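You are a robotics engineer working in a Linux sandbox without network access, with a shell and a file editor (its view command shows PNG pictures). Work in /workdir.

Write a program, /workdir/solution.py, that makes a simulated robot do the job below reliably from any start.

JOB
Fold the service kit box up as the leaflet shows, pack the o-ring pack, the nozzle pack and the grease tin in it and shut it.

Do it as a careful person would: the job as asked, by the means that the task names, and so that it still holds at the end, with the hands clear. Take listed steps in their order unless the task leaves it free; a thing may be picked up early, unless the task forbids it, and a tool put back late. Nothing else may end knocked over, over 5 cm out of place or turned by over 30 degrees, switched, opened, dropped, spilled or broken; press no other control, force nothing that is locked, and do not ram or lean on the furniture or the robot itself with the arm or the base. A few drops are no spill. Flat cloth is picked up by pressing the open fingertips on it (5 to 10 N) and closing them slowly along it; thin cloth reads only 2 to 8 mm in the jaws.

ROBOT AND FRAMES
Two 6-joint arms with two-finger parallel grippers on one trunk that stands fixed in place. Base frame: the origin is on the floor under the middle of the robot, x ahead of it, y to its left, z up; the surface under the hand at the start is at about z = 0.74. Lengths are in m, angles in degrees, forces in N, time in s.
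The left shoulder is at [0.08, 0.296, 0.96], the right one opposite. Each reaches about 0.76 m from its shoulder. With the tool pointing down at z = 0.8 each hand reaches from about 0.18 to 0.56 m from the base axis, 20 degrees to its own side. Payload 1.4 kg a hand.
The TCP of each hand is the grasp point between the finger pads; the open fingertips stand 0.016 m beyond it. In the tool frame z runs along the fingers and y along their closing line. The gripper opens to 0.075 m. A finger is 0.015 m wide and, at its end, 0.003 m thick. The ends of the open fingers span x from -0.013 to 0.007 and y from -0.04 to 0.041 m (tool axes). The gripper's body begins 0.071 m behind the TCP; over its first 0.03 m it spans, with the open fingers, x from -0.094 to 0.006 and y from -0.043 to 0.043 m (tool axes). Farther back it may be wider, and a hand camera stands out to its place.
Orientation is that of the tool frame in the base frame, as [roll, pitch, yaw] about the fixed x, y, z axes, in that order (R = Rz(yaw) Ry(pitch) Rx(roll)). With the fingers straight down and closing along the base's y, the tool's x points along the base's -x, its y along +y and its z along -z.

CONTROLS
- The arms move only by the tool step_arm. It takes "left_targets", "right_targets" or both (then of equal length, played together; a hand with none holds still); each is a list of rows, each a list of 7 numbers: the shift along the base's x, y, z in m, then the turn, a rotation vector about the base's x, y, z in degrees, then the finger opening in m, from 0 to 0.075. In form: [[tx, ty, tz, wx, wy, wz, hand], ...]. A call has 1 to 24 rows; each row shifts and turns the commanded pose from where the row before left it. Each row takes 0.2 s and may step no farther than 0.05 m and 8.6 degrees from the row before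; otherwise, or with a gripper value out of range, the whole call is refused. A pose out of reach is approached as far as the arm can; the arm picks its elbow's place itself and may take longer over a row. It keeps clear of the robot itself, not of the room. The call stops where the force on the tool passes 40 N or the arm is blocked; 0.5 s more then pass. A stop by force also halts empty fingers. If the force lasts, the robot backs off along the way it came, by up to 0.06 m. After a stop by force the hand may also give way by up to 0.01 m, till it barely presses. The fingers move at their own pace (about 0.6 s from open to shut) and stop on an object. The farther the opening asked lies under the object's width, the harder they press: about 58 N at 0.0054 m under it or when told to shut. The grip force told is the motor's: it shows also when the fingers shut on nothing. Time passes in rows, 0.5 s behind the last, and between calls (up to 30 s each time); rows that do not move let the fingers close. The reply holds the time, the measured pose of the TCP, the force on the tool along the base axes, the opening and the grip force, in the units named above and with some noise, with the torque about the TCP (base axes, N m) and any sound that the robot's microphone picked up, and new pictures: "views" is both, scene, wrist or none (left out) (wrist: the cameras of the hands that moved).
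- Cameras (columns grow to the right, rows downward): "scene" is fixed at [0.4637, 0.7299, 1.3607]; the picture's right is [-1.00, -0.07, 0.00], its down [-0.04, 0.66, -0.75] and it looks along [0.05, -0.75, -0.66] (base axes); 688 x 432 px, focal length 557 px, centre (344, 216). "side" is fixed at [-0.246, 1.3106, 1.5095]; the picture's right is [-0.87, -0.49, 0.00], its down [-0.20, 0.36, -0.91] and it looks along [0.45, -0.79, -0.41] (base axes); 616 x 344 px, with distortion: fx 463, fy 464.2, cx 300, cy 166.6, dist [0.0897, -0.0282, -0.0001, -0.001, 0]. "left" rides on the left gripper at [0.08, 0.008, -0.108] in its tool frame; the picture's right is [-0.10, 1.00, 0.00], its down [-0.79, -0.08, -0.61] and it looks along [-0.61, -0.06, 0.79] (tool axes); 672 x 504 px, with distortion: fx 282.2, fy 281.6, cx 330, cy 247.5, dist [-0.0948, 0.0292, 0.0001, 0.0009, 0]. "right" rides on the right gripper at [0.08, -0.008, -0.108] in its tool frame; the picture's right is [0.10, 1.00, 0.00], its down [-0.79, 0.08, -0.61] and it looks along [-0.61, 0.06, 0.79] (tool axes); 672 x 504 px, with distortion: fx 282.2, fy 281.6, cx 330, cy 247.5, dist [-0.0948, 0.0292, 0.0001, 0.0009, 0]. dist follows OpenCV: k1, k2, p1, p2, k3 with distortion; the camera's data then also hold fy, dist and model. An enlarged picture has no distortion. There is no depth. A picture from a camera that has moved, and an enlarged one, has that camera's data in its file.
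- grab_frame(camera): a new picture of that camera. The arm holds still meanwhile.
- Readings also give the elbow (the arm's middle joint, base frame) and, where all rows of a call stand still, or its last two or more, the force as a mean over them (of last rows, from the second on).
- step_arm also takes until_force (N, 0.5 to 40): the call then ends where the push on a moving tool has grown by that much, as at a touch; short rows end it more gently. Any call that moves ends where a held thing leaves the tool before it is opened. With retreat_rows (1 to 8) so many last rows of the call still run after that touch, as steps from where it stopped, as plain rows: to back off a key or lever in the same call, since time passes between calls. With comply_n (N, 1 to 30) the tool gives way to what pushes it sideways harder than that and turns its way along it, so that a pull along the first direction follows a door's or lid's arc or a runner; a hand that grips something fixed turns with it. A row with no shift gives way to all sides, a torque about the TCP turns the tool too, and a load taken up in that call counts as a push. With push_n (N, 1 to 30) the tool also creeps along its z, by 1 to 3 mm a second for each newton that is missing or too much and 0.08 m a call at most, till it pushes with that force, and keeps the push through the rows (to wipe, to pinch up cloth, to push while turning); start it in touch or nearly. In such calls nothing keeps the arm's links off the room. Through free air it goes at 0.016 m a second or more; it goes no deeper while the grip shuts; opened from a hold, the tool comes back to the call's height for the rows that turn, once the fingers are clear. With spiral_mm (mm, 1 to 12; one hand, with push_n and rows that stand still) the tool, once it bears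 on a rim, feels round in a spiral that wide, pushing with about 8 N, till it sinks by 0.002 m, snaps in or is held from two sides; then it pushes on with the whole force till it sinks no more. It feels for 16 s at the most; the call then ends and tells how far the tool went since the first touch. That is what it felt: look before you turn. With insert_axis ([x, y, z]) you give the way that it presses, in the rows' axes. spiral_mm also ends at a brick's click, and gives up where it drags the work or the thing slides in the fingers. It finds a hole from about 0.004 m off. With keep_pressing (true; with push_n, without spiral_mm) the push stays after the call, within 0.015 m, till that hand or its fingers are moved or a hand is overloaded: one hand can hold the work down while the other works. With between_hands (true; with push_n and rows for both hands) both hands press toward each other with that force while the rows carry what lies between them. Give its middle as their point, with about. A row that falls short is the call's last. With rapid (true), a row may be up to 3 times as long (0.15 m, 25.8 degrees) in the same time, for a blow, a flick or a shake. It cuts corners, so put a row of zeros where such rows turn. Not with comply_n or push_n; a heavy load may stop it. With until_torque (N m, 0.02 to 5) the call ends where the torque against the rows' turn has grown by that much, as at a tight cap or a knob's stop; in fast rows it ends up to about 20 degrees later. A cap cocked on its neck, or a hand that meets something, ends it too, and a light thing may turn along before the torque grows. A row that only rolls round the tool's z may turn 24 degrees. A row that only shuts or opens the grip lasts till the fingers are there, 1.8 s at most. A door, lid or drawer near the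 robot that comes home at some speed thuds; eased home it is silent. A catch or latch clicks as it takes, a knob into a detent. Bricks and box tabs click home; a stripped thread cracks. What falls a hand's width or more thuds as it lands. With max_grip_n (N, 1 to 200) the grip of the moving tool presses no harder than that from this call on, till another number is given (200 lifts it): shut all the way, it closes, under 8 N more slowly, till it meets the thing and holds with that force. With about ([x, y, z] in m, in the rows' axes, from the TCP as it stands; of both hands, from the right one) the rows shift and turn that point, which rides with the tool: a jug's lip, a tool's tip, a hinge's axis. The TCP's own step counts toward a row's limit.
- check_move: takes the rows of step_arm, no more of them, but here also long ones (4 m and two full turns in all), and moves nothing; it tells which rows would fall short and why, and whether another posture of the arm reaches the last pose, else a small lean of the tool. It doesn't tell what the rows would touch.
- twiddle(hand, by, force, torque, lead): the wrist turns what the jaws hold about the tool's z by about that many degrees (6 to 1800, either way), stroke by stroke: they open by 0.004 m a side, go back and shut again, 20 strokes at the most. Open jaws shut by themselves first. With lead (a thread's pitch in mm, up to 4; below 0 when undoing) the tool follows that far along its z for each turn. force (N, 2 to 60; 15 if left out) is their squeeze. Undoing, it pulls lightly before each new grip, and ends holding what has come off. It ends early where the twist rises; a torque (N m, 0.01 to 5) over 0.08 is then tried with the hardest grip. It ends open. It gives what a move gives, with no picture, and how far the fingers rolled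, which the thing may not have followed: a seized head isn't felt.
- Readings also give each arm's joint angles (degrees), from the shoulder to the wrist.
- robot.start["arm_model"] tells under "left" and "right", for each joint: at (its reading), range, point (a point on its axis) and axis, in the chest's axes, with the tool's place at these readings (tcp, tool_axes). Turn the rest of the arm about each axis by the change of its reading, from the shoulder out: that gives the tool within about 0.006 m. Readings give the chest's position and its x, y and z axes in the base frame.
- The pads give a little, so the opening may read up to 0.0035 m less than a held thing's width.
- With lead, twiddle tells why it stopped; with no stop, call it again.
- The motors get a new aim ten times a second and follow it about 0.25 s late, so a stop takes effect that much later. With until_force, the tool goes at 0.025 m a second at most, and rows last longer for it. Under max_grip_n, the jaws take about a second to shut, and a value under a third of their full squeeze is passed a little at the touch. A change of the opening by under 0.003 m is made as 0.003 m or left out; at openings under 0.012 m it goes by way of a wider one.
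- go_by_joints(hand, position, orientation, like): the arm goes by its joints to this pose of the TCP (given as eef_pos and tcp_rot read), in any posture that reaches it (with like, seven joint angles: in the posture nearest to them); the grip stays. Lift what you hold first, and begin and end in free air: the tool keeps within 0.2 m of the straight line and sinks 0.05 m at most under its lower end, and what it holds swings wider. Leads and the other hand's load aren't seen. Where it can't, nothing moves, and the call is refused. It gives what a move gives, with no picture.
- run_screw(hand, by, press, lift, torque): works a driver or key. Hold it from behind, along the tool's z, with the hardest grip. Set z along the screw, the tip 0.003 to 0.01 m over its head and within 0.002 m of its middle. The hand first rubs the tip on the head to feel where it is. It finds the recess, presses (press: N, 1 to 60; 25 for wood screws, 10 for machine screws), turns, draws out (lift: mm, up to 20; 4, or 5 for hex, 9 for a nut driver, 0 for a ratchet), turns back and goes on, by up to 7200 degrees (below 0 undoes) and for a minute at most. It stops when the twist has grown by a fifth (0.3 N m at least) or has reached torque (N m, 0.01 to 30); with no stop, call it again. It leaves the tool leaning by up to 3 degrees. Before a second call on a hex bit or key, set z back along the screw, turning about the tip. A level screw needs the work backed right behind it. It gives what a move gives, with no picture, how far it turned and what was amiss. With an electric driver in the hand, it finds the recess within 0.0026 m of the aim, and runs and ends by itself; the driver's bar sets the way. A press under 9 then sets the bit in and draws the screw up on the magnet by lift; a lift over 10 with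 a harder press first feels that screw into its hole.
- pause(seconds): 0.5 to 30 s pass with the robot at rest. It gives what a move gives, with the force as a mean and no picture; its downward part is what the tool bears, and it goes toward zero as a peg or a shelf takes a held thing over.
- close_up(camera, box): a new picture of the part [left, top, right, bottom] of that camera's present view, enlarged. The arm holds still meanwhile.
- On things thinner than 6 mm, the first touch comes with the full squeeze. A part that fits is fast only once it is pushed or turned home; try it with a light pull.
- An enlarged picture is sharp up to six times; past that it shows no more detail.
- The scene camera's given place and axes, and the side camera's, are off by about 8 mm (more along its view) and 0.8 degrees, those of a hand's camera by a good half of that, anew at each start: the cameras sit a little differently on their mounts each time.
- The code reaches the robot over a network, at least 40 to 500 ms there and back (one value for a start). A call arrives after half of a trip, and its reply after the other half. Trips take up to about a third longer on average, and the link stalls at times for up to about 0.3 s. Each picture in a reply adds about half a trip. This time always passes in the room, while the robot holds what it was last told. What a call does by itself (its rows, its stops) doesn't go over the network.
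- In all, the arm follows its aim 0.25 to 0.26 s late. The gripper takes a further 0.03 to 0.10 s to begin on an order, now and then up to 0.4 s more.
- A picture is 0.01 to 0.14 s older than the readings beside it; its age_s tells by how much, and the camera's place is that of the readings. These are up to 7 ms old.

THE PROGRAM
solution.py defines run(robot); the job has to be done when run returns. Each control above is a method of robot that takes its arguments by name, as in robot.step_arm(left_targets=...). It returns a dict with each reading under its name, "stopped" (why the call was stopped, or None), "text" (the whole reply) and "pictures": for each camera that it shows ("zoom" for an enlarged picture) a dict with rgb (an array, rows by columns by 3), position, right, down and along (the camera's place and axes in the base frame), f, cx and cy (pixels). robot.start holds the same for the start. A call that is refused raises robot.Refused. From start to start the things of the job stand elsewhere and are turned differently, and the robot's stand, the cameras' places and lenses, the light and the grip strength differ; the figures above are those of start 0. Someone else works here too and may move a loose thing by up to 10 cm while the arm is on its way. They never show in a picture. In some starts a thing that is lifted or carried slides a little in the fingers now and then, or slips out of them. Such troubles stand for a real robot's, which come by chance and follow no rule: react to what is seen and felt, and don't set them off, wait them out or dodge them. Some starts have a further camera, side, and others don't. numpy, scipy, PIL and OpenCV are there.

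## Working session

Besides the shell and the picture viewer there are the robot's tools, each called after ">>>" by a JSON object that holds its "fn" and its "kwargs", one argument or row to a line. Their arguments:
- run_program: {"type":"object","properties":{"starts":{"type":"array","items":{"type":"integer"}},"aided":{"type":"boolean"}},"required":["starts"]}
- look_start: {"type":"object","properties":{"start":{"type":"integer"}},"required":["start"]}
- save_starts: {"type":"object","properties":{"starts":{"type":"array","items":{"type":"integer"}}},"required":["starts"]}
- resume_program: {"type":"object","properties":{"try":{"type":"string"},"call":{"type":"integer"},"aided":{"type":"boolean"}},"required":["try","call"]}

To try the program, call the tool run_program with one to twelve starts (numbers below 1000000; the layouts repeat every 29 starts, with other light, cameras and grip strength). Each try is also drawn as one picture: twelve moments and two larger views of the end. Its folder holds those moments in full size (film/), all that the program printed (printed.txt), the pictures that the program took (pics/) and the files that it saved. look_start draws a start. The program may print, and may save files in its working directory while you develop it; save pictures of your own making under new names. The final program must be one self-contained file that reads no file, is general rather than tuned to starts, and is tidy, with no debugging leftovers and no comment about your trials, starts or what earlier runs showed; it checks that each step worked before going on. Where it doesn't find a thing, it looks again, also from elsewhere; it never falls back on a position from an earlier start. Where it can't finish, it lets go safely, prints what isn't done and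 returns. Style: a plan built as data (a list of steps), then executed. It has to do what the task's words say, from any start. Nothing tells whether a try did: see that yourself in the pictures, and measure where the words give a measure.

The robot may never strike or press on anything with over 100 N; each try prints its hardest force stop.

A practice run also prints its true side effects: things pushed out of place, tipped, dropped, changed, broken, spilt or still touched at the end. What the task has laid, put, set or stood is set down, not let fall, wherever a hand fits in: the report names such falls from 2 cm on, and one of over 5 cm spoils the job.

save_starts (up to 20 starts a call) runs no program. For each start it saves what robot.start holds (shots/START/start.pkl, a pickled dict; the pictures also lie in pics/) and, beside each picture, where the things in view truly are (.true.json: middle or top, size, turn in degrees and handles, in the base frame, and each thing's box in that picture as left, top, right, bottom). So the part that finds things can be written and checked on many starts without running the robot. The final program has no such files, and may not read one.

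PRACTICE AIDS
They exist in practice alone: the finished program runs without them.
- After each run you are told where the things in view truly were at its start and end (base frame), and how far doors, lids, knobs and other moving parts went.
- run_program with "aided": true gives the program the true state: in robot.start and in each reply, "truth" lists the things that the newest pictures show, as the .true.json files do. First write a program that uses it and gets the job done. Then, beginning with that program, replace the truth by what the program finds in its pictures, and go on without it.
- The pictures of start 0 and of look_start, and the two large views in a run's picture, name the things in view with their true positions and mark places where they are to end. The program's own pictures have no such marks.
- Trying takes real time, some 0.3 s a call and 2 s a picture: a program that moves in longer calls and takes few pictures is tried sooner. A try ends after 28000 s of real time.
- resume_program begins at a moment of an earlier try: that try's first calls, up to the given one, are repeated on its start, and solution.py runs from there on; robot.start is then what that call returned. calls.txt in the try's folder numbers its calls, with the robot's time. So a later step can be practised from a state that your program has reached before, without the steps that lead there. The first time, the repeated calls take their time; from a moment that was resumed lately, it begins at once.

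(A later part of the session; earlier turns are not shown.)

```bash
cd /workdir; ls runs/113_start1000/film runs/113_start1000/pics | head -30; ls runs/113_start1000/pics | tail -8; cat runs/113_start1007/printed.txt
```

```text
runs/113_start1000/film:
00_0s.png
01_41s.png
02_81s.png
03_135s.png
04_214s.png
05_301s.png
06_493s.png
07_664s.png
08_825s.png
09_1018s.png
10_1202s.png
11_1477s.png

runs/113_start1000/pics:
000_left.json
000_left.png
000_right.json
000_right.png
000_scene.json
000_scene.png
000_side.json
000_side.png
007_scene.json
007_scene.png
008_left.json
008_left.png
009_right.json
009_right.png
011_left.json
843_zoom.json
843_zoom.png
845_zoom.json
845_zoom.png
846_zoom.json
846_zoom.png
847_zoom.json
847_zoom.png
Trouble while trying to look: a hand fell short of its way
Trouble while trying to pack the nozzle pack: stopped in row 7 (right hand): the held thing left the tool; the commanded pose is now the measured one
The box is folded, packed and shut.
```

View /workdir/runs/113_start1007/film.png

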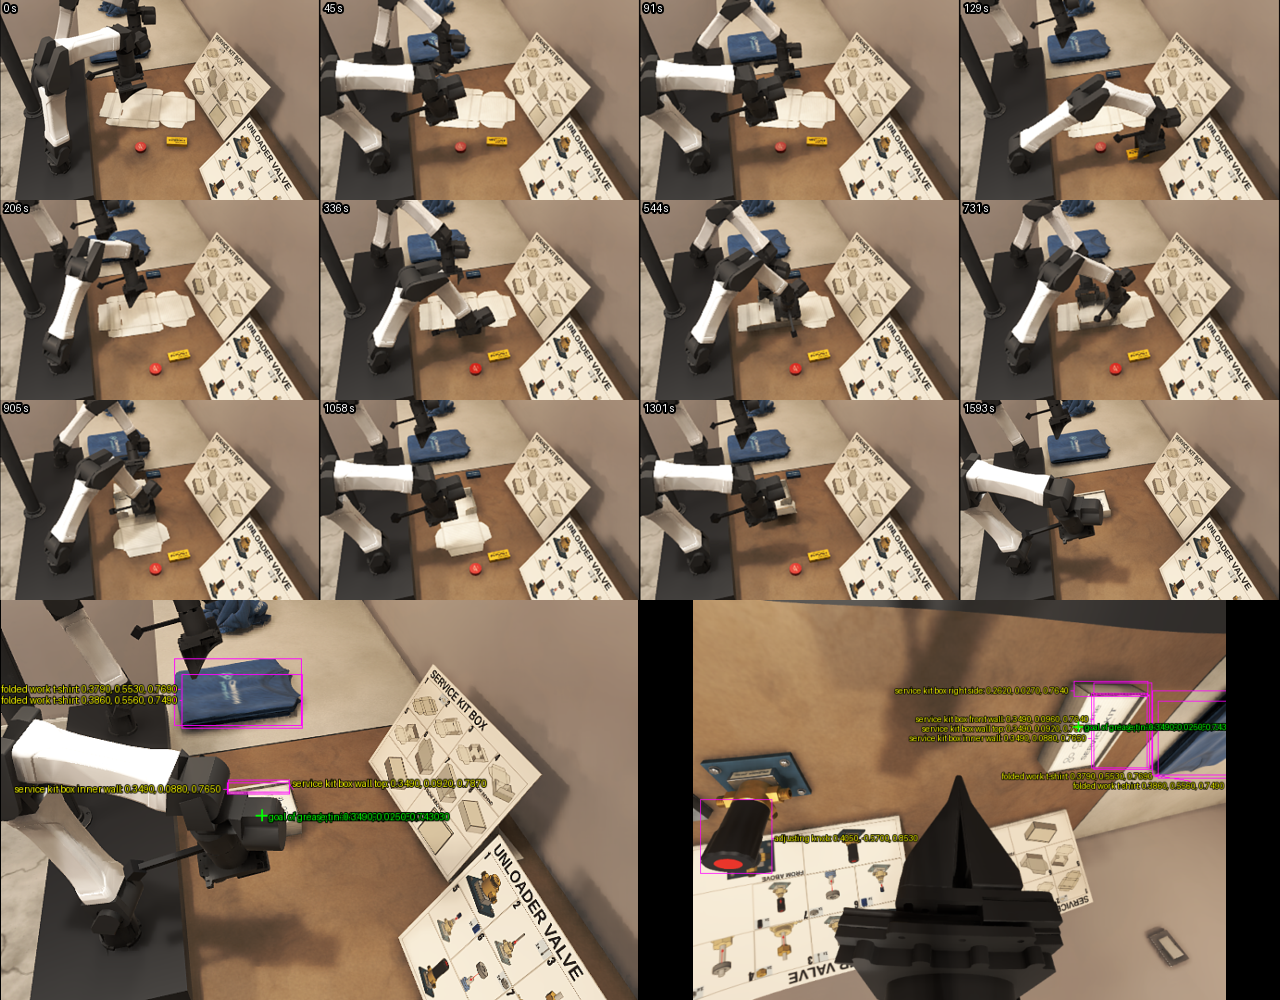

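```bash
cd /workdir && cmp solution.py tmp/final_v2.py && echo same && wc solution.py && grep -n "open(\|truth\|imwrite\|np.save\|pickle" solution.py | head; ls runs | grep '^113' ; ls runs/113_start1000 runs/113_start1000/pics | tail -30
```

```text
same
  2082  12371 100478 solution.py
113_start1000
113_start1001
113_start1002
113_start1003
113_start1004
113_start1005
113_start1006
113_start1007
113_start1008
113_start1009
113_start1010
113_start1011
763_zoom.json
763_zoom.png
767_right.json
767_right.png
786_right.json
786_right.png
788_zoom.json
788_zoom.png
789_zoom.json
789_zoom.png
790_zoom.json
790_zoom.png
837_zoom.json
837_zoom.png
838_zoom.json
838_zoom.png
839_zoom.json
839_zoom.png
841_zoom.json
841_zoom.png
842_zoom.json
842_zoom.png
843_zoom.json
843_zoom.png
845_zoom.json
845_zoom.png
846_zoom.json
846_zoom.png
847_zoom.json
847_zoom.png
```

```bash
cd /workdir && ls runs/113_start1000 runs/113_start1000/film && python3 - <<'E'
import glob, cv2, numpy as np
ims=[]
for s in range(1000,1012):
    f=sorted(glob.glob(f'runs/113_start{s}/pics/*_zoom.png'), key=lambda p:int(p.split('/')[-1].split('_')[0]))[-1]
    im=cv2.imread(f); im=cv2.resize(im,(440,330))
    cv2.putText(im,str(s),(5,20),0,0.7,(0,255,255),2)
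    ims.append(im)
m=np.vstack([np.hstack(ims[i:i+4]) for i in (0,4,8)])
cv2.imwrite('tmp/ends113.png',m)
E
```

```text
runs/113_start1000:
calls.txt
film
film.png
pics
printed.txt
solution.py

runs/113_start1000/film:
00_0s.png
01_41s.png
02_81s.png
03_135s.png
04_214s.png
05_301s.png
06_493s.png
07_664s.png
08_825s.png
09_1018s.png
10_1202s.png
11_1477s.png
```

View /workdir/tmp/ends113.png

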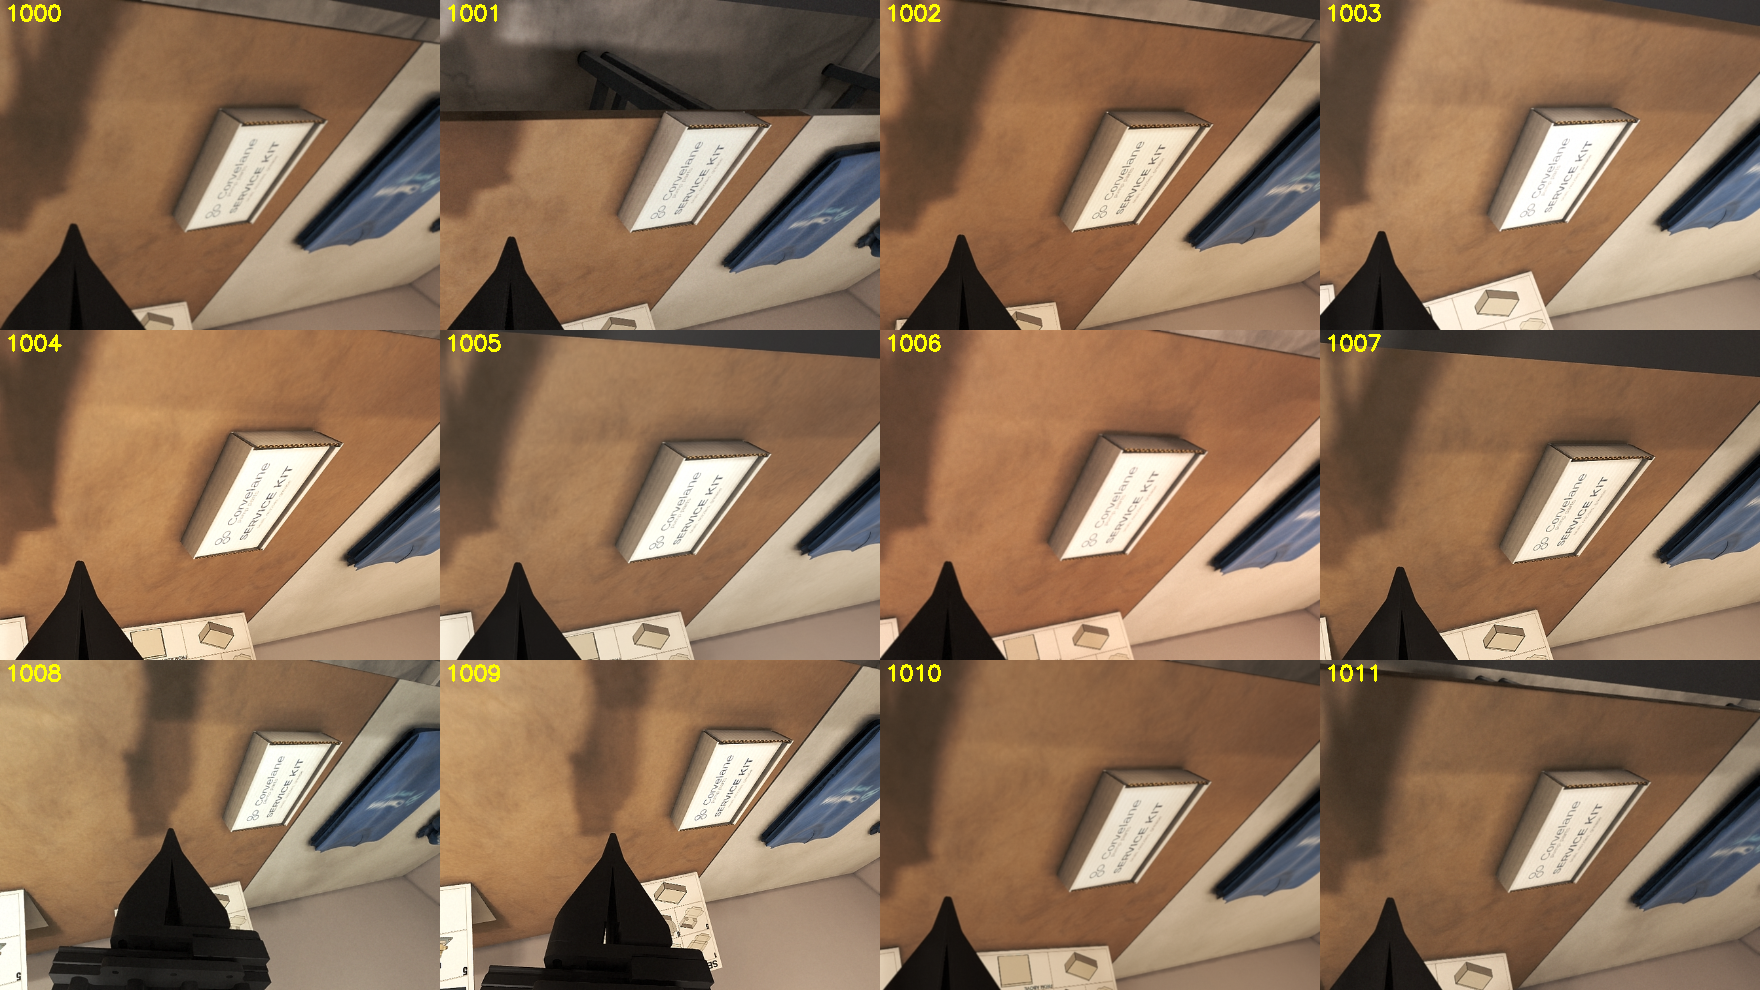

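>>> {"fn": "run_program", "kwargs": {
  "starts": [1012,1013,1014,1015,1016,1017,1018,1019,1020,1021,1022,1023],
  "aided": false
}}

```text
start 1012: the program ran to its end; ended at 1450 s after 752 calls; force stops 0; side effects: none; picture: runs/114_start1012/film.png
truly, at the start (base frame, m): service kit box middle [0.422, -0.134, 0.741], turned -66.0 degrees; o-ring pack middle [0.401, 0.07, 0.749], turned -126.0 degrees; service kit box inside top [0.423, -0.133, 0.743], turned -66.0 degrees; nozzle pack middle [0.538, -0.338, 0.749], turned 121.0 degrees; grease tin middle [0.369, -0.359, 0.749], turned -141.0 degrees; service kit box right front ear middle [0.38, -0.272, 0.741], turned to -0.0 degrees (shut 90.0, open 0.0); service kit box left front ear middle [0.291, -0.072, 0.741], turned to -0.0 degrees (shut 90.0, open 0.0); service kit box left side middle [0.378, -0.034, 0.741], turned to 0.0 degrees (shut 90.0, open 0.0); service kit box right side middle [0.466, -0.234, 0.741], turned to 0.0 degrees (shut 90.0, open 0.0); service kit box inner wall middle [0.291, -0.192, 0.741], turned to 0.0 degrees (shut 90.0, open 0.0); service kit box wall top middle [0.314, -0.182, 0.741], turned to -0.0 degrees (shut 90.0, open 0.0); service kit box front wall middle [0.338, -0.171, 0.741], turned to -0.0 degrees (shut 90.0, open 0.0); service kit box left back ear middle [0.461, 0.002, 0.741], turned to 0.0 degrees (shut 90.0, open 0.0); service kit box right back ear middle [0.549, -0.197, 0.741], turned to 0.0 degrees (shut 90.0, open 0.0); service kit box back wall middle [0.506, -0.097, 0.741], turned to -0.0 degrees (shut 90.0, open 0.0); service kit box left lid wing middle [0.547, 0.029, 0.741], turned to 0.0 degrees (shut 90.0, open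 0.0)
truly, at the end (base frame, m): service kit box middle [0.36, 0.027, 0.741], turned -179.0 degrees; o-ring pack middle [0.391, 0.053, 0.752], turned 179.0 degrees; service kit box inside top [0.36, 0.026, 0.743], turned -179.0 degrees; nozzle pack middle [0.384, 0.0, 0.752], turned -180.0 degrees; grease tin middle [0.312, 0.026, 0.752], turned -140.0 degrees; folded work t-shirt middle [0.429, 0.453, 0.769], turned -89.0 degrees; service kit box wall top middle [0.359, 0.093, 0.787], turned to 89.0 degrees (shut 90.0, open 0.0); service kit box right front ear middle [0.301, 0.093, 0.764], turned to 89.6 degrees (shut 90.0, open 0.0); folded work t-shirt middle [0.436, 0.456, 0.749], turned -91.0 degrees; service kit box front wall middle [0.359, 0.097, 0.764], turned to 89.3 degrees (shut 90.0, open 0.0); service kit box inner wall middle [0.359, 0.089, 0.764], turned to 90.1 degrees (shut 90.0, open 0.0); service kit box lid flap middle [0.359, 0.086, 0.762], turned to 87.4 degrees (shut 90.0, open 0.0); service kit box left front ear middle [0.417, 0.094, 0.764], turned to 89.6 degrees (shut 90.0, open 0.0); service kit box right back ear middle [0.299, -0.039, 0.764], turned to 89.6 degrees (shut 90.0, open 0.0); service kit box right side middle [0.273, 0.026, 0.764], turned to 89.4 degrees (shut 90.0, open 0.0); service kit box right lid wing middle [0.277, 0.023, 0.766], turned to 87.6 degrees (shut 90.0, open 0.0)
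truly, parts that move: service kit box right front ear turns from 90 (shut) to 0 (open) degrees: -0 at the start, -6.8 to 156.8 on the way, 89.6 at the end; service kit box left front ear turns from 90 (shut) to 0 (open) degrees: -0 at the start, -6.7 to 153.7 on the way, 89.6 at the end; service kit box left side turns from 90 (shut) to 0 (open) degrees: 0 at the start, -0.1 to 139.2 on the way, 89.1 at the end; service kit box right side turns from 90 (shut) to 0 (open) degrees: 0 at the start, -0.1 to 139.5 on the way, 89.4 at the end; service kit box inner wall turns from 90 (shut) to 0 (open) degrees: 0 at the start, -0.1 to 110.6 on the way, 90.1 at the end; service kit box wall top turns from 90 (shut) to 0 (open) degrees: -0 at the start, -0.1 to 108.2 on the way, 89 at the end; service kit box front wall turns from 90 (shut) to 0 (open) degrees: -0 at the start, -0.2 to 90.5 on the way, 89.3 at the end; service kit box left back ear turns from 90 (shut) to 0 (open) degrees: 0 at the start, -6.8 to 151.1 on the way, 89.6 at the end
The box is folded, packed and shut.

start 1013: the program ran to its end; ended at 1650 s after 779 calls; force stops 0; side effects: none; picture: runs/114_start1013/film.png
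truly, at the start (base frame, m): service kit box middle [0.492, -0.016, 0.741], turned 97.0 degrees; o-ring pack middle [0.367, 0.171, 0.749], turned 141.0 degrees; service kit box inside top [0.491, -0.016, 0.743], turned 97.0 degrees; nozzle pack middle [0.536, -0.361, 0.749], turned 149.0 degrees; grease tin middle [0.425, -0.223, 0.749], turned 165.0 degrees; service kit box right lid wing middle [0.301, 0.061, 0.741], turned to 0.0 degrees (shut 90.0, open 0.0); service kit box left lid wing middle [0.324, -0.135, 0.741], turned to 0.0 degrees (shut 90.0, open 0.0); service kit box left back ear middle [0.414, -0.135, 0.741], turned to 0.0 degrees (shut 90.0, open 0.0); service kit box lid flap middle [0.234, -0.046, 0.741], turned to 0.0 degrees (shut 90.0, open 0.0); service kit box lid middle [0.315, -0.037, 0.741], turned to 0.0 degrees (shut 90.0, open 0.0); service kit box right back ear middle [0.389, 0.082, 0.741], turned to 0.0 degrees (shut 90.0, open 0.0); service kit box back wall middle [0.401, -0.027, 0.741], turned to -0.0 degrees (shut 90.0, open 0.0); service kit box left side middle [0.505, -0.124, 0.741], turned to 0.0 degrees (shut 90.0, open 0.0); service kit box right side middle [0.48, 0.092, 0.741], turned to 0.0 degrees (shut 90.0, open 0.0); service kit box left front ear middle [0.599, -0.114, 0.741], turned to -0.0 degrees (shut 90.0, open 0.0); service kit box right front ear middle [0.573, 0.103, 0.741], turned to -0.0 degrees (shut 90.0, open 0.0)
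truly, at the end (base frame, m): service kit box middle [0.355, 0.035, 0.741], turned -179.0 degrees; o-ring pack middle [0.383, 0.06, 0.752], turned -180.0 degrees; service kit box inside top [0.355, 0.033, 0.743], turned -179.0 degrees; nozzle pack middle [0.377, 0.006, 0.752], turned -179.0 degrees; grease tin middle [0.307, 0.032, 0.752], turned 174.0 degrees; service kit box wall top middle [0.354, 0.101, 0.787], turned to 87.7 degrees (shut 90.0, open 0.0); service kit box right front ear middle [0.296, 0.1, 0.764], turned to 89.6 degrees (shut 90.0, open 0.0); service kit box front wall middle [0.354, 0.104, 0.764], turned to 89.3 degrees (shut 90.0, open 0.0); service kit box inner wall middle [0.354, 0.097, 0.765], turned to 91.4 degrees (shut 90.0, open 0.0); folded work t-shirt middle [0.429, 0.503, 0.769], turned -89.0 degrees; service kit box lid flap middle [0.354, 0.093, 0.762], turned to 85.9 degrees (shut 90.0, open 0.0); service kit box left front ear middle [0.412, 0.102, 0.764], turned to 89.6 degrees (shut 90.0, open 0.0); folded work t-shirt middle [0.436, 0.506, 0.749], turned -91.0 degrees; service kit box right side middle [0.268, 0.034, 0.764], turned to 89.5 degrees (shut 90.0, open 0.0); service kit box right back ear middle [0.295, -0.032, 0.764], turned to 89.5 degrees (shut 90.0, open 0.0); service kit box right lid wing middle [0.272, 0.03, 0.766], turned to 87.9 degrees (shut 90.0, open 0.0)
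truly, parts that move: service kit box right lid wing turns from 90 (shut) to 0 (open) degrees: 0 at the start, -0.1 to 147.5 on the way, 87.9 at the end; service kit box left lid wing turns from 90 (shut) to 0 (open) degrees: 0 at the start, -0.2 to 147.8 on the way, 87.8 at the end; service kit box left back ear turns from 90 (shut) to 0 (open) degrees: 0 at the start, -6.8 to 149.1 on the way, 89.5 at the end; service kit box lid flap turns from 90 (shut) to 0 (open) degrees: 0 at the start, -6.7 to 105.2 on the way, 85.9 at the end; service kit box lid turns from 90 (shut) to 0 (open) degrees: 0 at the start, -1 to 94 on the way, 94 at the end; service kit box right back ear turns from 90 (shut) to 0 (open) degrees: 0 at the start, -7.3 to 152.1 on the way, 89.5 at the end; service kit box back wall turns from 90 (shut) to 0 (open) degrees: -0 at the start, -0.8 to 90.6 on the way, 88.9 at the end; service kit box left side turns from 90 (shut) to 0 (open) degrees: 0 at the start, 0 to 139.1 on the way, 89.1 at the end
The box is folded, packed and shut.

start 1014: the program ran to its end; ended at 1642 s after 808 calls; force stops 0; side effects: none; picture: runs/114_start1014/film.png
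truly, at the start (base frame, m): service kit box middle [0.472, 0.046, 0.741], turned -104.0 degrees; o-ring pack middle [0.459, 0.23, 0.749], turned -92.0 degrees; service kit box inside top [0.474, 0.046, 0.743], turned -104.0 degrees; nozzle pack middle [0.52, -0.284, 0.749], turned 130.0 degrees; grease tin middle [0.333, -0.115, 0.749], turned -13.0 degrees; service kit box inner wall middle [0.333, 0.08, 0.741], turned to 0.0 degrees (shut 90.0, open 0.0); service kit box wall top middle [0.358, 0.074, 0.741], turned to -0.0 degrees (shut 90.0, open 0.0); service kit box front wall middle [0.383, 0.068, 0.741], turned to -0.0 degrees (shut 90.0, open 0.0); service kit box left front ear middle [0.406, 0.175, 0.741], turned to -0.0 degrees (shut 90.0, open 0.0); service kit box right front ear middle [0.355, -0.037, 0.741], turned to -0.0 degrees (shut 90.0, open 0.0); service kit box left side middle [0.498, 0.153, 0.741], turned to 0.0 degrees (shut 90.0, open 0.0); service kit box right side middle [0.446, -0.06, 0.741], turned to 0.0 degrees (shut 90.0, open 0.0); service kit box right back ear middle [0.535, -0.081, 0.741], turned to 0.0 degrees (shut 90.0, open 0.0); service kit box back wall middle [0.561, 0.025, 0.741], turned to -0.0 degrees (shut 90.0, open 0.0); service kit box left back ear middle [0.586, 0.131, 0.741], turned to 0.0 degrees (shut 90.0, open 0.0); service kit box right lid wing middle [0.625, -0.092, 0.741], turned to 0.0 degrees (shut 90.0, open 0.0)
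truly, at the end (base frame, m): service kit box middle [0.373, 0.029, 0.741], turned -180.0 degrees; o-ring pack middle [0.404, 0.054, 0.752], turned 180.0 degrees; service kit box inside top [0.373, 0.028, 0.743], turned -180.0 degrees; nozzle pack middle [0.396, -0.001, 0.752], turned -179.0 degrees; grease tin middle [0.323, 0.025, 0.752], turned -11.0 degrees; service kit box wall top middle [0.373, 0.095, 0.787], turned to 85.5 degrees (shut 90.0, open 0.0); service kit box right front ear middle [0.315, 0.095, 0.764], turned to 89.6 degrees (shut 90.0, open 0.0); service kit box front wall middle [0.373, 0.099, 0.764], turned to 89.4 degrees (shut 90.0, open 0.0); service kit box inner wall middle [0.373, 0.092, 0.765], turned to 93.6 degrees (shut 90.0, open 0.0); service kit box lid flap middle [0.373, 0.088, 0.762], turned to 85.8 degrees (shut 90.0, open 0.0); folded work t-shirt middle [0.479, 0.503, 0.769], turned -89.0 degrees; service kit box left front ear middle [0.431, 0.096, 0.764], turned to 89.6 degrees (shut 90.0, open 0.0); service kit box right back ear middle [0.312, -0.037, 0.764], turned to 89.5 degrees (shut 90.0, open 0.0); service kit box right side middle [0.286, 0.029, 0.764], turned to 89.5 degrees (shut 90.0, open 0.0); service kit box right lid wing middle [0.29, 0.025, 0.766], turned to 87.7 degrees (shut 90.0, open 0.0); folded work t-shirt middle [0.486, 0.506, 0.749], turned -91.0 degrees
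truly, parts that move: service kit box inner wall turns from 90 (shut) to 0 (open) degrees: 0 at the start, -0.5 to 109.9 on the way, 93.6 at the end; service kit box wall top turns from 90 (shut) to 0 (open) degrees: -0 at the start, -0.7 to 109.4 on the way, 85.5 at the end; service kit box front wall turns from 90 (shut) to 0 (open) degrees: -0 at the start, -0.1 to 90.6 on the way, 89.4 at the end; service kit box left front ear turns from 90 (shut) to 0 (open) degrees: -0 at the start, -7.1 to 155.4 on the way, 89.6 at the end; service kit box right front ear turns from 90 (shut) to 0 (open) degrees: -0 at the start, -6.7 to 156.7 on the way, 89.6 at the end; service kit box left side turns from 90 (shut) to 0 (open) degrees: 0 at the start, -0.1 to 139.6 on the way, 89 at the end; service kit box right side turns from 90 (shut) to 0 (open) degrees: 0 at the start, -0.1 to 139.3 on the way, 89.5 at the end; service kit box right back ear turns from 90 (shut) to 0 (open) degrees: 0 at the start, -6.8 to 152.8 on the way, 89.5 at the end
The box is folded, packed and shut.

start 1015: the program ran to its end; ended at 1750 s after 776 calls; force stops 0; side effects: none; picture: runs/114_start1015/film.png
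truly, at the start (base frame, m): service kit box middle [0.447, 0.113, 0.741], turned -86.0 degrees; o-ring pack middle [0.536, 0.325, 0.749], turned 83.0 degrees; service kit box inside top [0.449, 0.113, 0.743], turned -86.0 degrees; nozzle pack middle [0.589, -0.139, 0.749], turned 167.0 degrees; grease tin middle [0.381, -0.104, 0.749], turned 69.0 degrees; adjusting knob middle [0.505, -0.47, 0.853], turned -90.0 degrees; scrap dish middle [0.385, -0.62, 0.752], turned -90.0 degrees; service kit box inner wall middle [0.305, 0.102, 0.741], turned to 0.0 degrees (shut 90.0, open 0.0); service kit box wall top middle [0.33, 0.104, 0.741], turned to -0.0 degrees (shut 90.0, open 0.0); service kit box left front ear middle [0.345, 0.215, 0.741], turned to -0.0 degrees (shut 90.0, open 0.0); service kit box front wall middle [0.356, 0.106, 0.741], turned to -0.0 degrees (shut 90.0, open 0.0); service kit box left side middle [0.439, 0.222, 0.741], turned to 0.0 degrees (shut 90.0, open 0.0); service kit box right front ear middle [0.362, -0.003, 0.741], turned to -0.0 degrees (shut 90.0, open 0.0); service kit box right side middle [0.456, 0.004, 0.741], turned to 0.0 degrees (shut 90.0, open 0.0); service kit box left back ear middle [0.53, 0.229, 0.741], turned to 0.0 degrees (shut 90.0, open 0.0); service kit box back wall middle [0.539, 0.12, 0.741], turned to -0.0 degrees (shut 90.0, open 0.0)
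truly, at the end (base frame, m): service kit box middle [0.354, 0.031, 0.741], turned -179.0 degrees; o-ring pack middle [0.384, 0.053, 0.752], turned -2.0 degrees; service kit box inside top [0.354, 0.03, 0.743], turned -179.0 degrees; nozzle pack middle [0.38, 0.001, 0.752], turned -179.0 degrees; grease tin middle [0.301, 0.028, 0.752], turned 70.0 degrees; service kit box wall top middle [0.353, 0.097, 0.787], turned to 86.5 degrees (shut 90.0, open 0.0); service kit box right front ear middle [0.295, 0.096, 0.764], turned to 89.6 degrees (shut 90.0, open 0.0); service kit box front wall middle [0.353, 0.101, 0.764], turned to 89.4 degrees (shut 90.0, open 0.0); service kit box inner wall middle [0.353, 0.094, 0.765], turned to 92.6 degrees (shut 90.0, open 0.0); service kit box lid flap middle [0.353, 0.089, 0.767], turned to 86.1 degrees (shut 90.0, open 0.0); service kit box left front ear middle [0.411, 0.098, 0.764], turned to 89.6 degrees (shut 90.0, open 0.0); service kit box right back ear middle [0.294, -0.035, 0.764], turned to 89.3 degrees (shut 90.0, open 0.0); service kit box right side middle [0.267, 0.03, 0.764], turned to 89.5 degrees (shut 90.0, open 0.0); service kit box right lid wing middle [0.272, 0.026, 0.769], turned to 87.9 degrees (shut 90.0, open 0.0); service kit box lid middle [0.354, 0.024, 0.786], turned to 93.5 degrees (shut 90.0, open 0.0); service kit box back wall middle [0.355, -0.039, 0.764], turned to 87.2 degrees (shut 90.0, open 0.0)
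truly, parts that move: service kit box inner wall turns from 90 (shut) to 0 (open) degrees: 0 at the start, 0 to 107.4 on the way, 92.6 at the end; service kit box wall top turns from 90 (shut) to 0 (open) degrees: -0 at the start, -0.1 to 110.7 on the way, 86.5 at the end; service kit box left front ear turns from 90 (shut) to 0 (open) degrees: -0 at the start, -7.3 to 155.3 on the way, 89.6 at the end; service kit box front wall turns from 90 (shut) to 0 (open) degrees: -0 at the start, -0.1 to 90.6 on the way, 89.4 at the end; service kit box left side turns from 90 (shut) to 0 (open) degrees: 0 at the start, 0 to 139.7 on the way, 89 at the end; service kit box right front ear turns from 90 (shut) to 0 (open) degrees: -0 at the start, -7.1 to 156 on the way, 89.6 at the end; service kit box right side turns from 90 (shut) to 0 (open) degrees: 0 at the start, -0.1 to 139.6 on the way, 89.5 at the end; service kit box left back ear turns from 90 (shut) to 0 (open) degrees: 0 at the start, -7.6 to 152.6 on the way, 89.3 at the end
The box is folded, packed and shut.

start 1016: the program ran to its end; ended at 1551 s after 787 calls; force stops 0; side effects: none; picture: runs/114_start1016/film.png
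truly, at the start (base frame, m): service kit box middle [0.411, -0.067, 0.741], turned -83.0 degrees; o-ring pack middle [0.479, 0.162, 0.749], turned -33.0 degrees; service kit box inside top [0.413, -0.067, 0.743], turned -83.0 degrees; nozzle pack middle [0.646, -0.277, 0.749], turned -135.0 degrees; grease tin middle [0.345, -0.276, 0.749], turned -153.0 degrees; service kit box right front ear middle [0.331, -0.187, 0.741], turned to -0.0 degrees (shut 90.0, open 0.0); service kit box left front ear middle [0.304, 0.029, 0.741], turned to -0.0 degrees (shut 90.0, open 0.0); service kit box left side middle [0.397, 0.041, 0.741], turned to 0.0 degrees (shut 90.0, open 0.0); service kit box right side middle [0.425, -0.176, 0.741], turned to 0.0 degrees (shut 90.0, open 0.0); service kit box front wall middle [0.32, -0.079, 0.741], turned to -0.0 degrees (shut 90.0, open 0.0); service kit box wall top middle [0.294, -0.082, 0.741], turned to -0.0 degrees (shut 90.0, open 0.0); service kit box left back ear middle [0.488, 0.052, 0.741], turned to 0.0 degrees (shut 90.0, open 0.0); service kit box inner wall middle [0.269, -0.085, 0.741], turned to 0.0 degrees (shut 90.0, open 0.0); service kit box right back ear middle [0.515, -0.164, 0.741], turned to 0.0 degrees (shut 90.0, open 0.0); service kit box back wall middle [0.502, -0.056, 0.741], turned to -0.0 degrees (shut 90.0, open 0.0); service kit box left lid wing middle [0.578, 0.054, 0.741], turned to 0.0 degrees (shut 90.0, open 0.0)
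truly, at the end (base frame, m): service kit box middle [0.357, 0.017, 0.741], turned 179.0 degrees; o-ring pack middle [0.381, 0.043, 0.752], turned -2.0 degrees; service kit box inside top [0.357, 0.016, 0.743], turned 179.0 degrees; nozzle pack middle [0.381, -0.013, 0.752], turned 180.0 degrees; grease tin middle [0.305, 0.016, 0.752], turned -152.0 degrees; service kit box wall top middle [0.358, 0.083, 0.787], turned to 89.3 degrees (shut 90.0, open 0.0); service kit box right front ear middle [0.3, 0.084, 0.764], turned to 89.6 degrees (shut 90.0, open 0.0); service kit box front wall middle [0.358, 0.087, 0.764], turned to 89.3 degrees (shut 90.0, open 0.0); service kit box inner wall middle [0.358, 0.079, 0.764], turned to 89.8 degrees (shut 90.0, open 0.0); service kit box lid flap middle [0.358, 0.075, 0.766], turned to 85.9 degrees (shut 90.0, open 0.0); service kit box left front ear middle [0.416, 0.082, 0.764], turned to 89.6 degrees (shut 90.0, open 0.0); service kit box right back ear middle [0.295, -0.048, 0.764], turned to 89.4 degrees (shut 90.0, open 0.0); service kit box right side middle [0.271, 0.018, 0.764], turned to 89.5 degrees (shut 90.0, open 0.0); service kit box right lid wing middle [0.275, 0.014, 0.769], turned to 88.0 degrees (shut 90.0, open 0.0); service kit box lid middle [0.357, 0.01, 0.785], turned to 93.6 degrees (shut 90.0, open 0.0); service kit box back wall middle [0.356, -0.053, 0.764], turned to 87.2 degrees (shut 90.0, open 0.0)
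truly, parts that move: service kit box right front ear turns from 90 (shut) to 0 (open) degrees: -0 at the start, -7.7 to 157.5 on the way, 89.6 at the end; service kit box left front ear turns from 90 (shut) to 0 (open) degrees: -0 at the start, -6.9 to 159 on the way, 89.6 at the end; service kit box left side turns from 90 (shut) to 0 (open) degrees: 0 at the start, -0.1 to 139.6 on the way, 89.1 at the end; service kit box right side turns from 90 (shut) to 0 (open) degrees: 0 at the start, -0.1 to 139.9 on the way, 89.5 at the end; service kit box front wall turns from 90 (shut) to 0 (open) degrees: -0 at the start, -0 to 90.6 on the way, 89.3 at the end; service kit box wall top turns from 90 (shut) to 0 (open) degrees: -0 at the start, -0 to 110 on the way, 89.3 at the end; service kit box left back ear turns from 90 (shut) to 0 (open) degrees: 0 at the start, -7.2 to 151.1 on the way, 89.4 at the end; service kit box inner wall turns from 90 (shut) to 0 (open) degrees: 0 at the start, 0 to 106.8 on the way, 89.8 at the end
Trouble while trying to pack the nozzle pack: the nozzle pack is not held properly
Trouble while trying to pack the nozzle pack: stopped in row 6 (right hand): the held thing left the tool; the commanded pose is now the measured one
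The box is folded, packed and shut.

start 1017: the program ran to its end; ended at 1362 s after 705 calls; force stops 0; side effects: none; picture: runs/114_start1017/film.png
truly, at the start (base frame, m): service kit box middle [0.372, -0.001, 0.741], turned -94.0 degrees; o-ring pack middle [0.488, 0.232, 0.749], turned -163.0 degrees; service kit box inside top [0.374, -0.001, 0.743], turned -94.0 degrees; nozzle pack middle [0.469, -0.18, 0.749], turned 25.0 degrees; grease tin middle [0.334, -0.26, 0.749], turned -130.0 degrees; service kit box left front ear middle [0.286, 0.115, 0.741], turned to -0.0 degrees (shut 90.0, open 0.0); service kit box left side middle [0.38, 0.108, 0.741], turned to 0.0 degrees (shut 90.0, open 0.0); service kit box front wall middle [0.281, 0.006, 0.741], turned to -0.0 degrees (shut 90.0, open 0.0); service kit box wall top middle [0.255, 0.008, 0.741], turned to -0.0 degrees (shut 90.0, open 0.0); service kit box inner wall middle [0.23, 0.01, 0.741], turned to 0.0 degrees (shut 90.0, open 0.0); service kit box left back ear middle [0.471, 0.101, 0.741], turned to 0.0 degrees (shut 90.0, open 0.0); service kit box right front ear middle [0.27, -0.103, 0.741], turned to -0.0 degrees (shut 90.0, open 0.0); service kit box back wall middle [0.464, -0.008, 0.741], turned to -0.0 degrees (shut 90.0, open 0.0); service kit box right side middle [0.364, -0.11, 0.741], turned to 0.0 degrees (shut 90.0, open 0.0); service kit box right back ear middle [0.455, -0.116, 0.741], turned to 0.0 degrees (shut 90.0, open 0.0); service kit box left lid wing middle [0.56, 0.084, 0.741], turned to 0.0 degrees (shut 90.0, open 0.0)
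truly, at the end (base frame, m): service kit box middle [0.363, 0.028, 0.741], turned -180.0 degrees; o-ring pack middle [0.393, 0.052, 0.752], turned -180.0 degrees; service kit box inside top [0.363, 0.027, 0.743], turned -180.0 degrees; nozzle pack middle [0.388, 0.0, 0.752], turned 0.0 degrees; grease tin middle [0.315, 0.026, 0.752], turned -129.0 degrees; service kit box wall top middle [0.363, 0.094, 0.787], turned to 84.0 degrees (shut 90.0, open 0.0); service kit box right front ear middle [0.305, 0.094, 0.764], turned to 89.6 degrees (shut 90.0, open 0.0); service kit box front wall middle [0.363, 0.098, 0.764], turned to 89.4 degrees (shut 90.0, open 0.0); service kit box inner wall middle [0.363, 0.091, 0.765], turned to 95.0 degrees (shut 90.0, open 0.0); service kit box lid flap middle [0.363, 0.086, 0.763], turned to 85.0 degrees (shut 90.0, open 0.0); service kit box left front ear middle [0.421, 0.094, 0.764], turned to 89.6 degrees (shut 90.0, open 0.0); service kit box right back ear middle [0.302, -0.037, 0.764], turned to 90.0 degrees (shut 90.0, open 0.0); service kit box right side middle [0.276, 0.028, 0.764], turned to 89.6 degrees (shut 90.0, open 0.0); service kit box right lid wing middle [0.28, 0.023, 0.767], turned to 88.4 degrees (shut 90.0, open 0.0); service kit box back wall middle [0.363, -0.042, 0.764], turned to 87.5 degrees (shut 90.0, open 0.0); service kit box lid middle [0.363, 0.021, 0.784], turned to 94.7 degrees (shut 90.0, open 0.0)
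truly, parts that move: service kit box left front ear turns from 90 (shut) to 0 (open) degrees: -0 at the start, -6.9 to 153.9 on the way, 89.6 at the end; service kit box left side turns from 90 (shut) to 0 (open) degrees: 0 at the start, -0.1 to 139.5 on the way, 88.9 at the end; service kit box front wall turns from 90 (shut) to 0 (open) degrees: -0 at the start, -0.1 to 90.6 on the way, 89.4 at the end; service kit box wall top turns from 90 (shut) to 0 (open) degrees: -0 at the start, -0.2 to 106.8 on the way, 84 at the end; service kit box inner wall turns from 90 (shut) to 0 (open) degrees: 0 at the start, 0 to 109.2 on the way, 95 at the end; service kit box left back ear turns from 90 (shut) to 0 (open) degrees: 0 at the start, -7.2 to 151.6 on the way, 89.9 at the end; service kit box right front ear turns from 90 (shut) to 0 (open) degrees: -0 at the start, -7.2 to 157.3 on the way, 89.6 at the end; service kit box back wall turns from 90 (shut) to 0 (open) degrees: -0 at the start, -0.8 to 90.7 on the way, 87.5 at the end
The box is folded, packed and shut.

start 1018: the program ran to its end; ended at 1781 s after 921 calls; force stops 0; side effects: none; picture: runs/114_start1018/film.png
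truly, at the start (base frame, m): service kit box middle [0.327, -0.046, 0.741], turned -109.0 degrees; o-ring pack middle [0.439, 0.233, 0.749], turned -180.0 degrees; service kit box inside top [0.329, -0.047, 0.743], turned -109.0 degrees; nozzle pack middle [0.336, -0.227, 0.749], turned -179.0 degrees; grease tin middle [0.62, -0.26, 0.749], turned -155.0 degrees; service kit box left side middle [0.363, 0.057, 0.741], turned to 0.0 degrees (shut 90.0, open 0.0); service kit box left front ear middle [0.274, 0.088, 0.741], turned to -0.0 degrees (shut 90.0, open 0.0); service kit box right back ear middle [0.378, -0.179, 0.741], turned to 0.0 degrees (shut 90.0, open 0.0); service kit box right side middle [0.292, -0.149, 0.741], turned to 0.0 degrees (shut 90.0, open 0.0); service kit box front wall middle [0.241, -0.016, 0.741], turned to -0.0 degrees (shut 90.0, open 0.0); service kit box left back ear middle [0.449, 0.027, 0.741], turned to 0.0 degrees (shut 90.0, open 0.0); service kit box wall top middle [0.216, -0.008, 0.741], turned to -0.0 degrees (shut 90.0, open 0.0); service kit box inner wall middle [0.192, 0.001, 0.741], turned to -0.0 degrees (shut 90.0, open 0.0); service kit box right lid wing middle [0.466, -0.199, 0.741], turned to 0.0 degrees (shut 90.0, open 0.0); service kit box back wall middle [0.414, -0.076, 0.741], turned to -0.0 degrees (shut 90.0, open 0.0); service kit box right front ear middle [0.203, -0.118, 0.741], turned to -0.0 degrees (shut 90.0, open 0.0)
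truly, at the end (base frame, m): service kit box middle [0.355, 0.027, 0.741], turned -179.0 degrees; o-ring pack middle [0.385, 0.052, 0.752], turned -180.0 degrees; service kit box inside top [0.355, 0.026, 0.743], turned -179.0 degrees; nozzle pack middle [0.381, -0.001, 0.752], turned -179.0 degrees; grease tin middle [0.306, 0.023, 0.752], turned -154.0 degrees; service kit box lid flap middle [0.355, -0.029, 0.909], turned to 55.9 degrees (shut 90.0, open 0.0); service kit box right lid wing middle [0.273, -0.042, 0.839], turned to 87.3 degrees (shut 90.0, open 0.0); service kit box lid middle [0.355, -0.058, 0.839], turned to 50.1 degrees (shut 90.0, open 0.0); service kit box wall top middle [0.354, 0.093, 0.787], turned to 82.9 degrees (shut 90.0, open 0.0); service kit box right front ear middle [0.295, 0.093, 0.765], turned to 89.6 degrees (shut 90.0, open 0.0); service kit box front wall middle [0.354, 0.097, 0.764], turned to 89.4 degrees (shut 90.0, open 0.0); service kit box inner wall middle [0.354, 0.089, 0.765], turned to 96.1 degrees (shut 90.0, open 0.0); service kit box right back ear middle [0.294, -0.04, 0.764], turned to 88.5 degrees (shut 90.0, open 0.0); service kit box left front ear middle [0.412, 0.094, 0.765], turned to 89.6 degrees (shut 90.0, open 0.0); service kit box left lid wing middle [0.438, -0.04, 0.839], turned to 87.3 degrees (shut 90.0, open 0.0); service kit box back wall middle [0.355, -0.056, 0.759], turned to 50.8 degrees (shut 90.0, open 0.0)
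truly, parts that move: service kit box left side turns from 90 (shut) to 0 (open) degrees: 0 at the start, -0.1 to 139.6 on the way, 88.8 at the end; service kit box left front ear turns from 90 (shut) to 0 (open) degrees: -0 at the start, -6.9 to 156.7 on the way, 89.6 at the end; service kit box right back ear turns from 90 (shut) to 0 (open) degrees: 0 at the start, -7.4 to 151.6 on the way, 88.5 at the end; service kit box right side turns from 90 (shut) to 0 (open) degrees: 0 at the start, -0.1 to 139.6 on the way, 88.8 at the end; service kit box front wall turns from 90 (shut) to 0 (open) degrees: -0 at the start, -0 to 90.8 on the way, 89.4 at the end; service kit box left back ear turns from 90 (shut) to 0 (open) degrees: 0 at the start, -7.2 to 152.1 on the way, 88.5 at the end; service kit box wall top turns from 90 (shut) to 0 (open) degrees: -0 at the start, -0.2 to 100.1 on the way, 82.9 at the end; service kit box inner wall turns from 90 (shut) to 0 (open) degrees: -0 at the start, -0 to 111.2 on the way, 96.1 at the end
Trouble while trying to shut the box: the fingertip has slipped off the tuck
Trouble while trying to shut the box: the fingertip has slipped off the tuck
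Trouble while trying to shut the box: the fingertip has slipped off the tuck
Trouble while trying to shut the box: the fingertip has slipped off the tuck
Trouble while trying to shut the box: the fingertip has slipped off the tuck
Giving up: cannot shut the box. Not done: shut the box; press the lid home

start 1019: the program ran to its end; ended at 1467 s after 768 calls; force stops 0; side effects: none; picture: runs/114_start1019/film.png
truly, at the start (base frame, m): service kit box middle [0.285, -0.025, 0.741], turned -79.0 degrees; o-ring pack middle [0.301, 0.166, 0.749], turned 97.0 degrees; service kit box inside top [0.287, -0.025, 0.743], turned -79.0 degrees; nozzle pack middle [0.486, -0.181, 0.749], turned -114.0 degrees; grease tin middle [0.37, -0.257, 0.749], turned -2.0 degrees; service kit box left side middle [0.265, 0.082, 0.741], turned to 0.0 degrees (shut 90.0, open 0.0); service kit box left front ear middle [0.172, 0.064, 0.741], turned to -0.0 degrees (shut 90.0, open 0.0); service kit box front wall middle [0.195, -0.043, 0.741], turned to -0.0 degrees (shut 90.0, open 0.0); service kit box left back ear middle [0.354, 0.099, 0.741], turned to 0.0 degrees (shut 90.0, open 0.0); service kit box back wall middle [0.376, -0.008, 0.741], turned to -0.0 degrees (shut 90.0, open 0.0); service kit box wall top middle [0.17, -0.048, 0.741], turned to -0.0 degrees (shut 90.0, open 0.0); service kit box inner wall middle [0.145, -0.053, 0.741], turned to -0.0 degrees (shut 90.0, open 0.0); service kit box right side middle [0.306, -0.132, 0.741], turned to 0.0 degrees (shut 90.0, open 0.0); service kit box right front ear middle [0.214, -0.15, 0.741], turned to -0.0 degrees (shut 90.0, open 0.0); service kit box left lid wing middle [0.444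, 0.107, 0.741], turned to 0.0 degrees (shut 90.0, open 0.0); service kit box right back ear middle [0.396, -0.115, 0.741], turned to 0.0 degrees (shut 90.0, open 0.0)
truly, at the end (base frame, m): service kit box middle [0.353, 0.037, 0.741], turned -179.0 degrees; o-ring pack middle [0.381, 0.063, 0.752], turned -179.0 degrees; service kit box inside top [0.353, 0.035, 0.743], turned -179.0 degrees; nozzle pack middle [0.372, 0.007, 0.752], turned -179.0 degrees; grease tin middle [0.305, 0.032, 0.752], turned -3.0 degrees; service kit box wall top middle [0.351, 0.103, 0.787], turned to 88.1 degrees (shut 90.0, open 0.0); service kit box right front ear middle [0.293, 0.101, 0.764], turned to 89.6 degrees (shut 90.0, open 0.0); service kit box front wall middle [0.351, 0.106, 0.764], turned to 89.3 degrees (shut 90.0, open 0.0); adjusting knob middle [0.405, -0.57, 0.853], turned -90.0 degrees; service kit box inner wall middle [0.351, 0.099, 0.765], turned to 90.9 degrees (shut 90.0, open 0.0); service kit box lid flap middle [0.351, 0.096, 0.762], turned to 87.4 degrees (shut 90.0, open 0.0); folded work t-shirt middle [0.379, 0.553, 0.769], turned -89.0 degrees; service kit box left front ear middle [0.409, 0.104, 0.764], turned to 89.6 degrees (shut 90.0, open 0.0); service kit box right side middle [0.266, 0.035, 0.764], turned to 89.4 degrees (shut 90.0, open 0.0); service kit box right back ear middle [0.293, -0.031, 0.764], turned to 89.6 degrees (shut 90.0, open 0.0); folded work t-shirt middle [0.386, 0.556, 0.749], turned -91.0 degrees
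truly, parts that move: service kit box left side turns from 90 (shut) to 0 (open) degrees: 0 at the start, -0.1 to 139.1 on the way, 89 at the end; service kit box left front ear turns from 90 (shut) to 0 (open) degrees: -0 at the start, -6.6 to 155 on the way, 89.6 at the end; service kit box front wall turns from 90 (shut) to 0 (open) degrees: -0 at the start, -0.4 to 90.7 on the way, 89.3 at the end; service kit box left back ear turns from 90 (shut) to 0 (open) degrees: 0 at the start, -6.8 to 149.9 on the way, 89.6 at the end; service kit box back wall turns from 90 (shut) to 0 (open) degrees: -0 at the start, -0.8 to 90.6 on the way, 90.1 at the end; service kit box wall top turns from 90 (shut) to 0 (open) degrees: -0 at the start, -0 to 110.1 on the way, 88.1 at the end; service kit box inner wall turns from 90 (shut) to 0 (open) degrees: -0 at the start, -0 to 108.1 on the way, 90.9 at the end; service kit box right side turns from 90 (shut) to 0 (open) degrees: 0 at the start, -0.1 to 139.9 on the way, 89.4 at the end
Trouble while trying to pack the nozzle pack: stopped in row 7 (right hand): the held thing left the tool; the commanded pose is now the measured one
The box is folded, packed and shut.

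start 1020: the program ran to its end; ended at 1529 s after 773 calls; force stops 0; side effects: none; picture: runs/114_start1020/film.png
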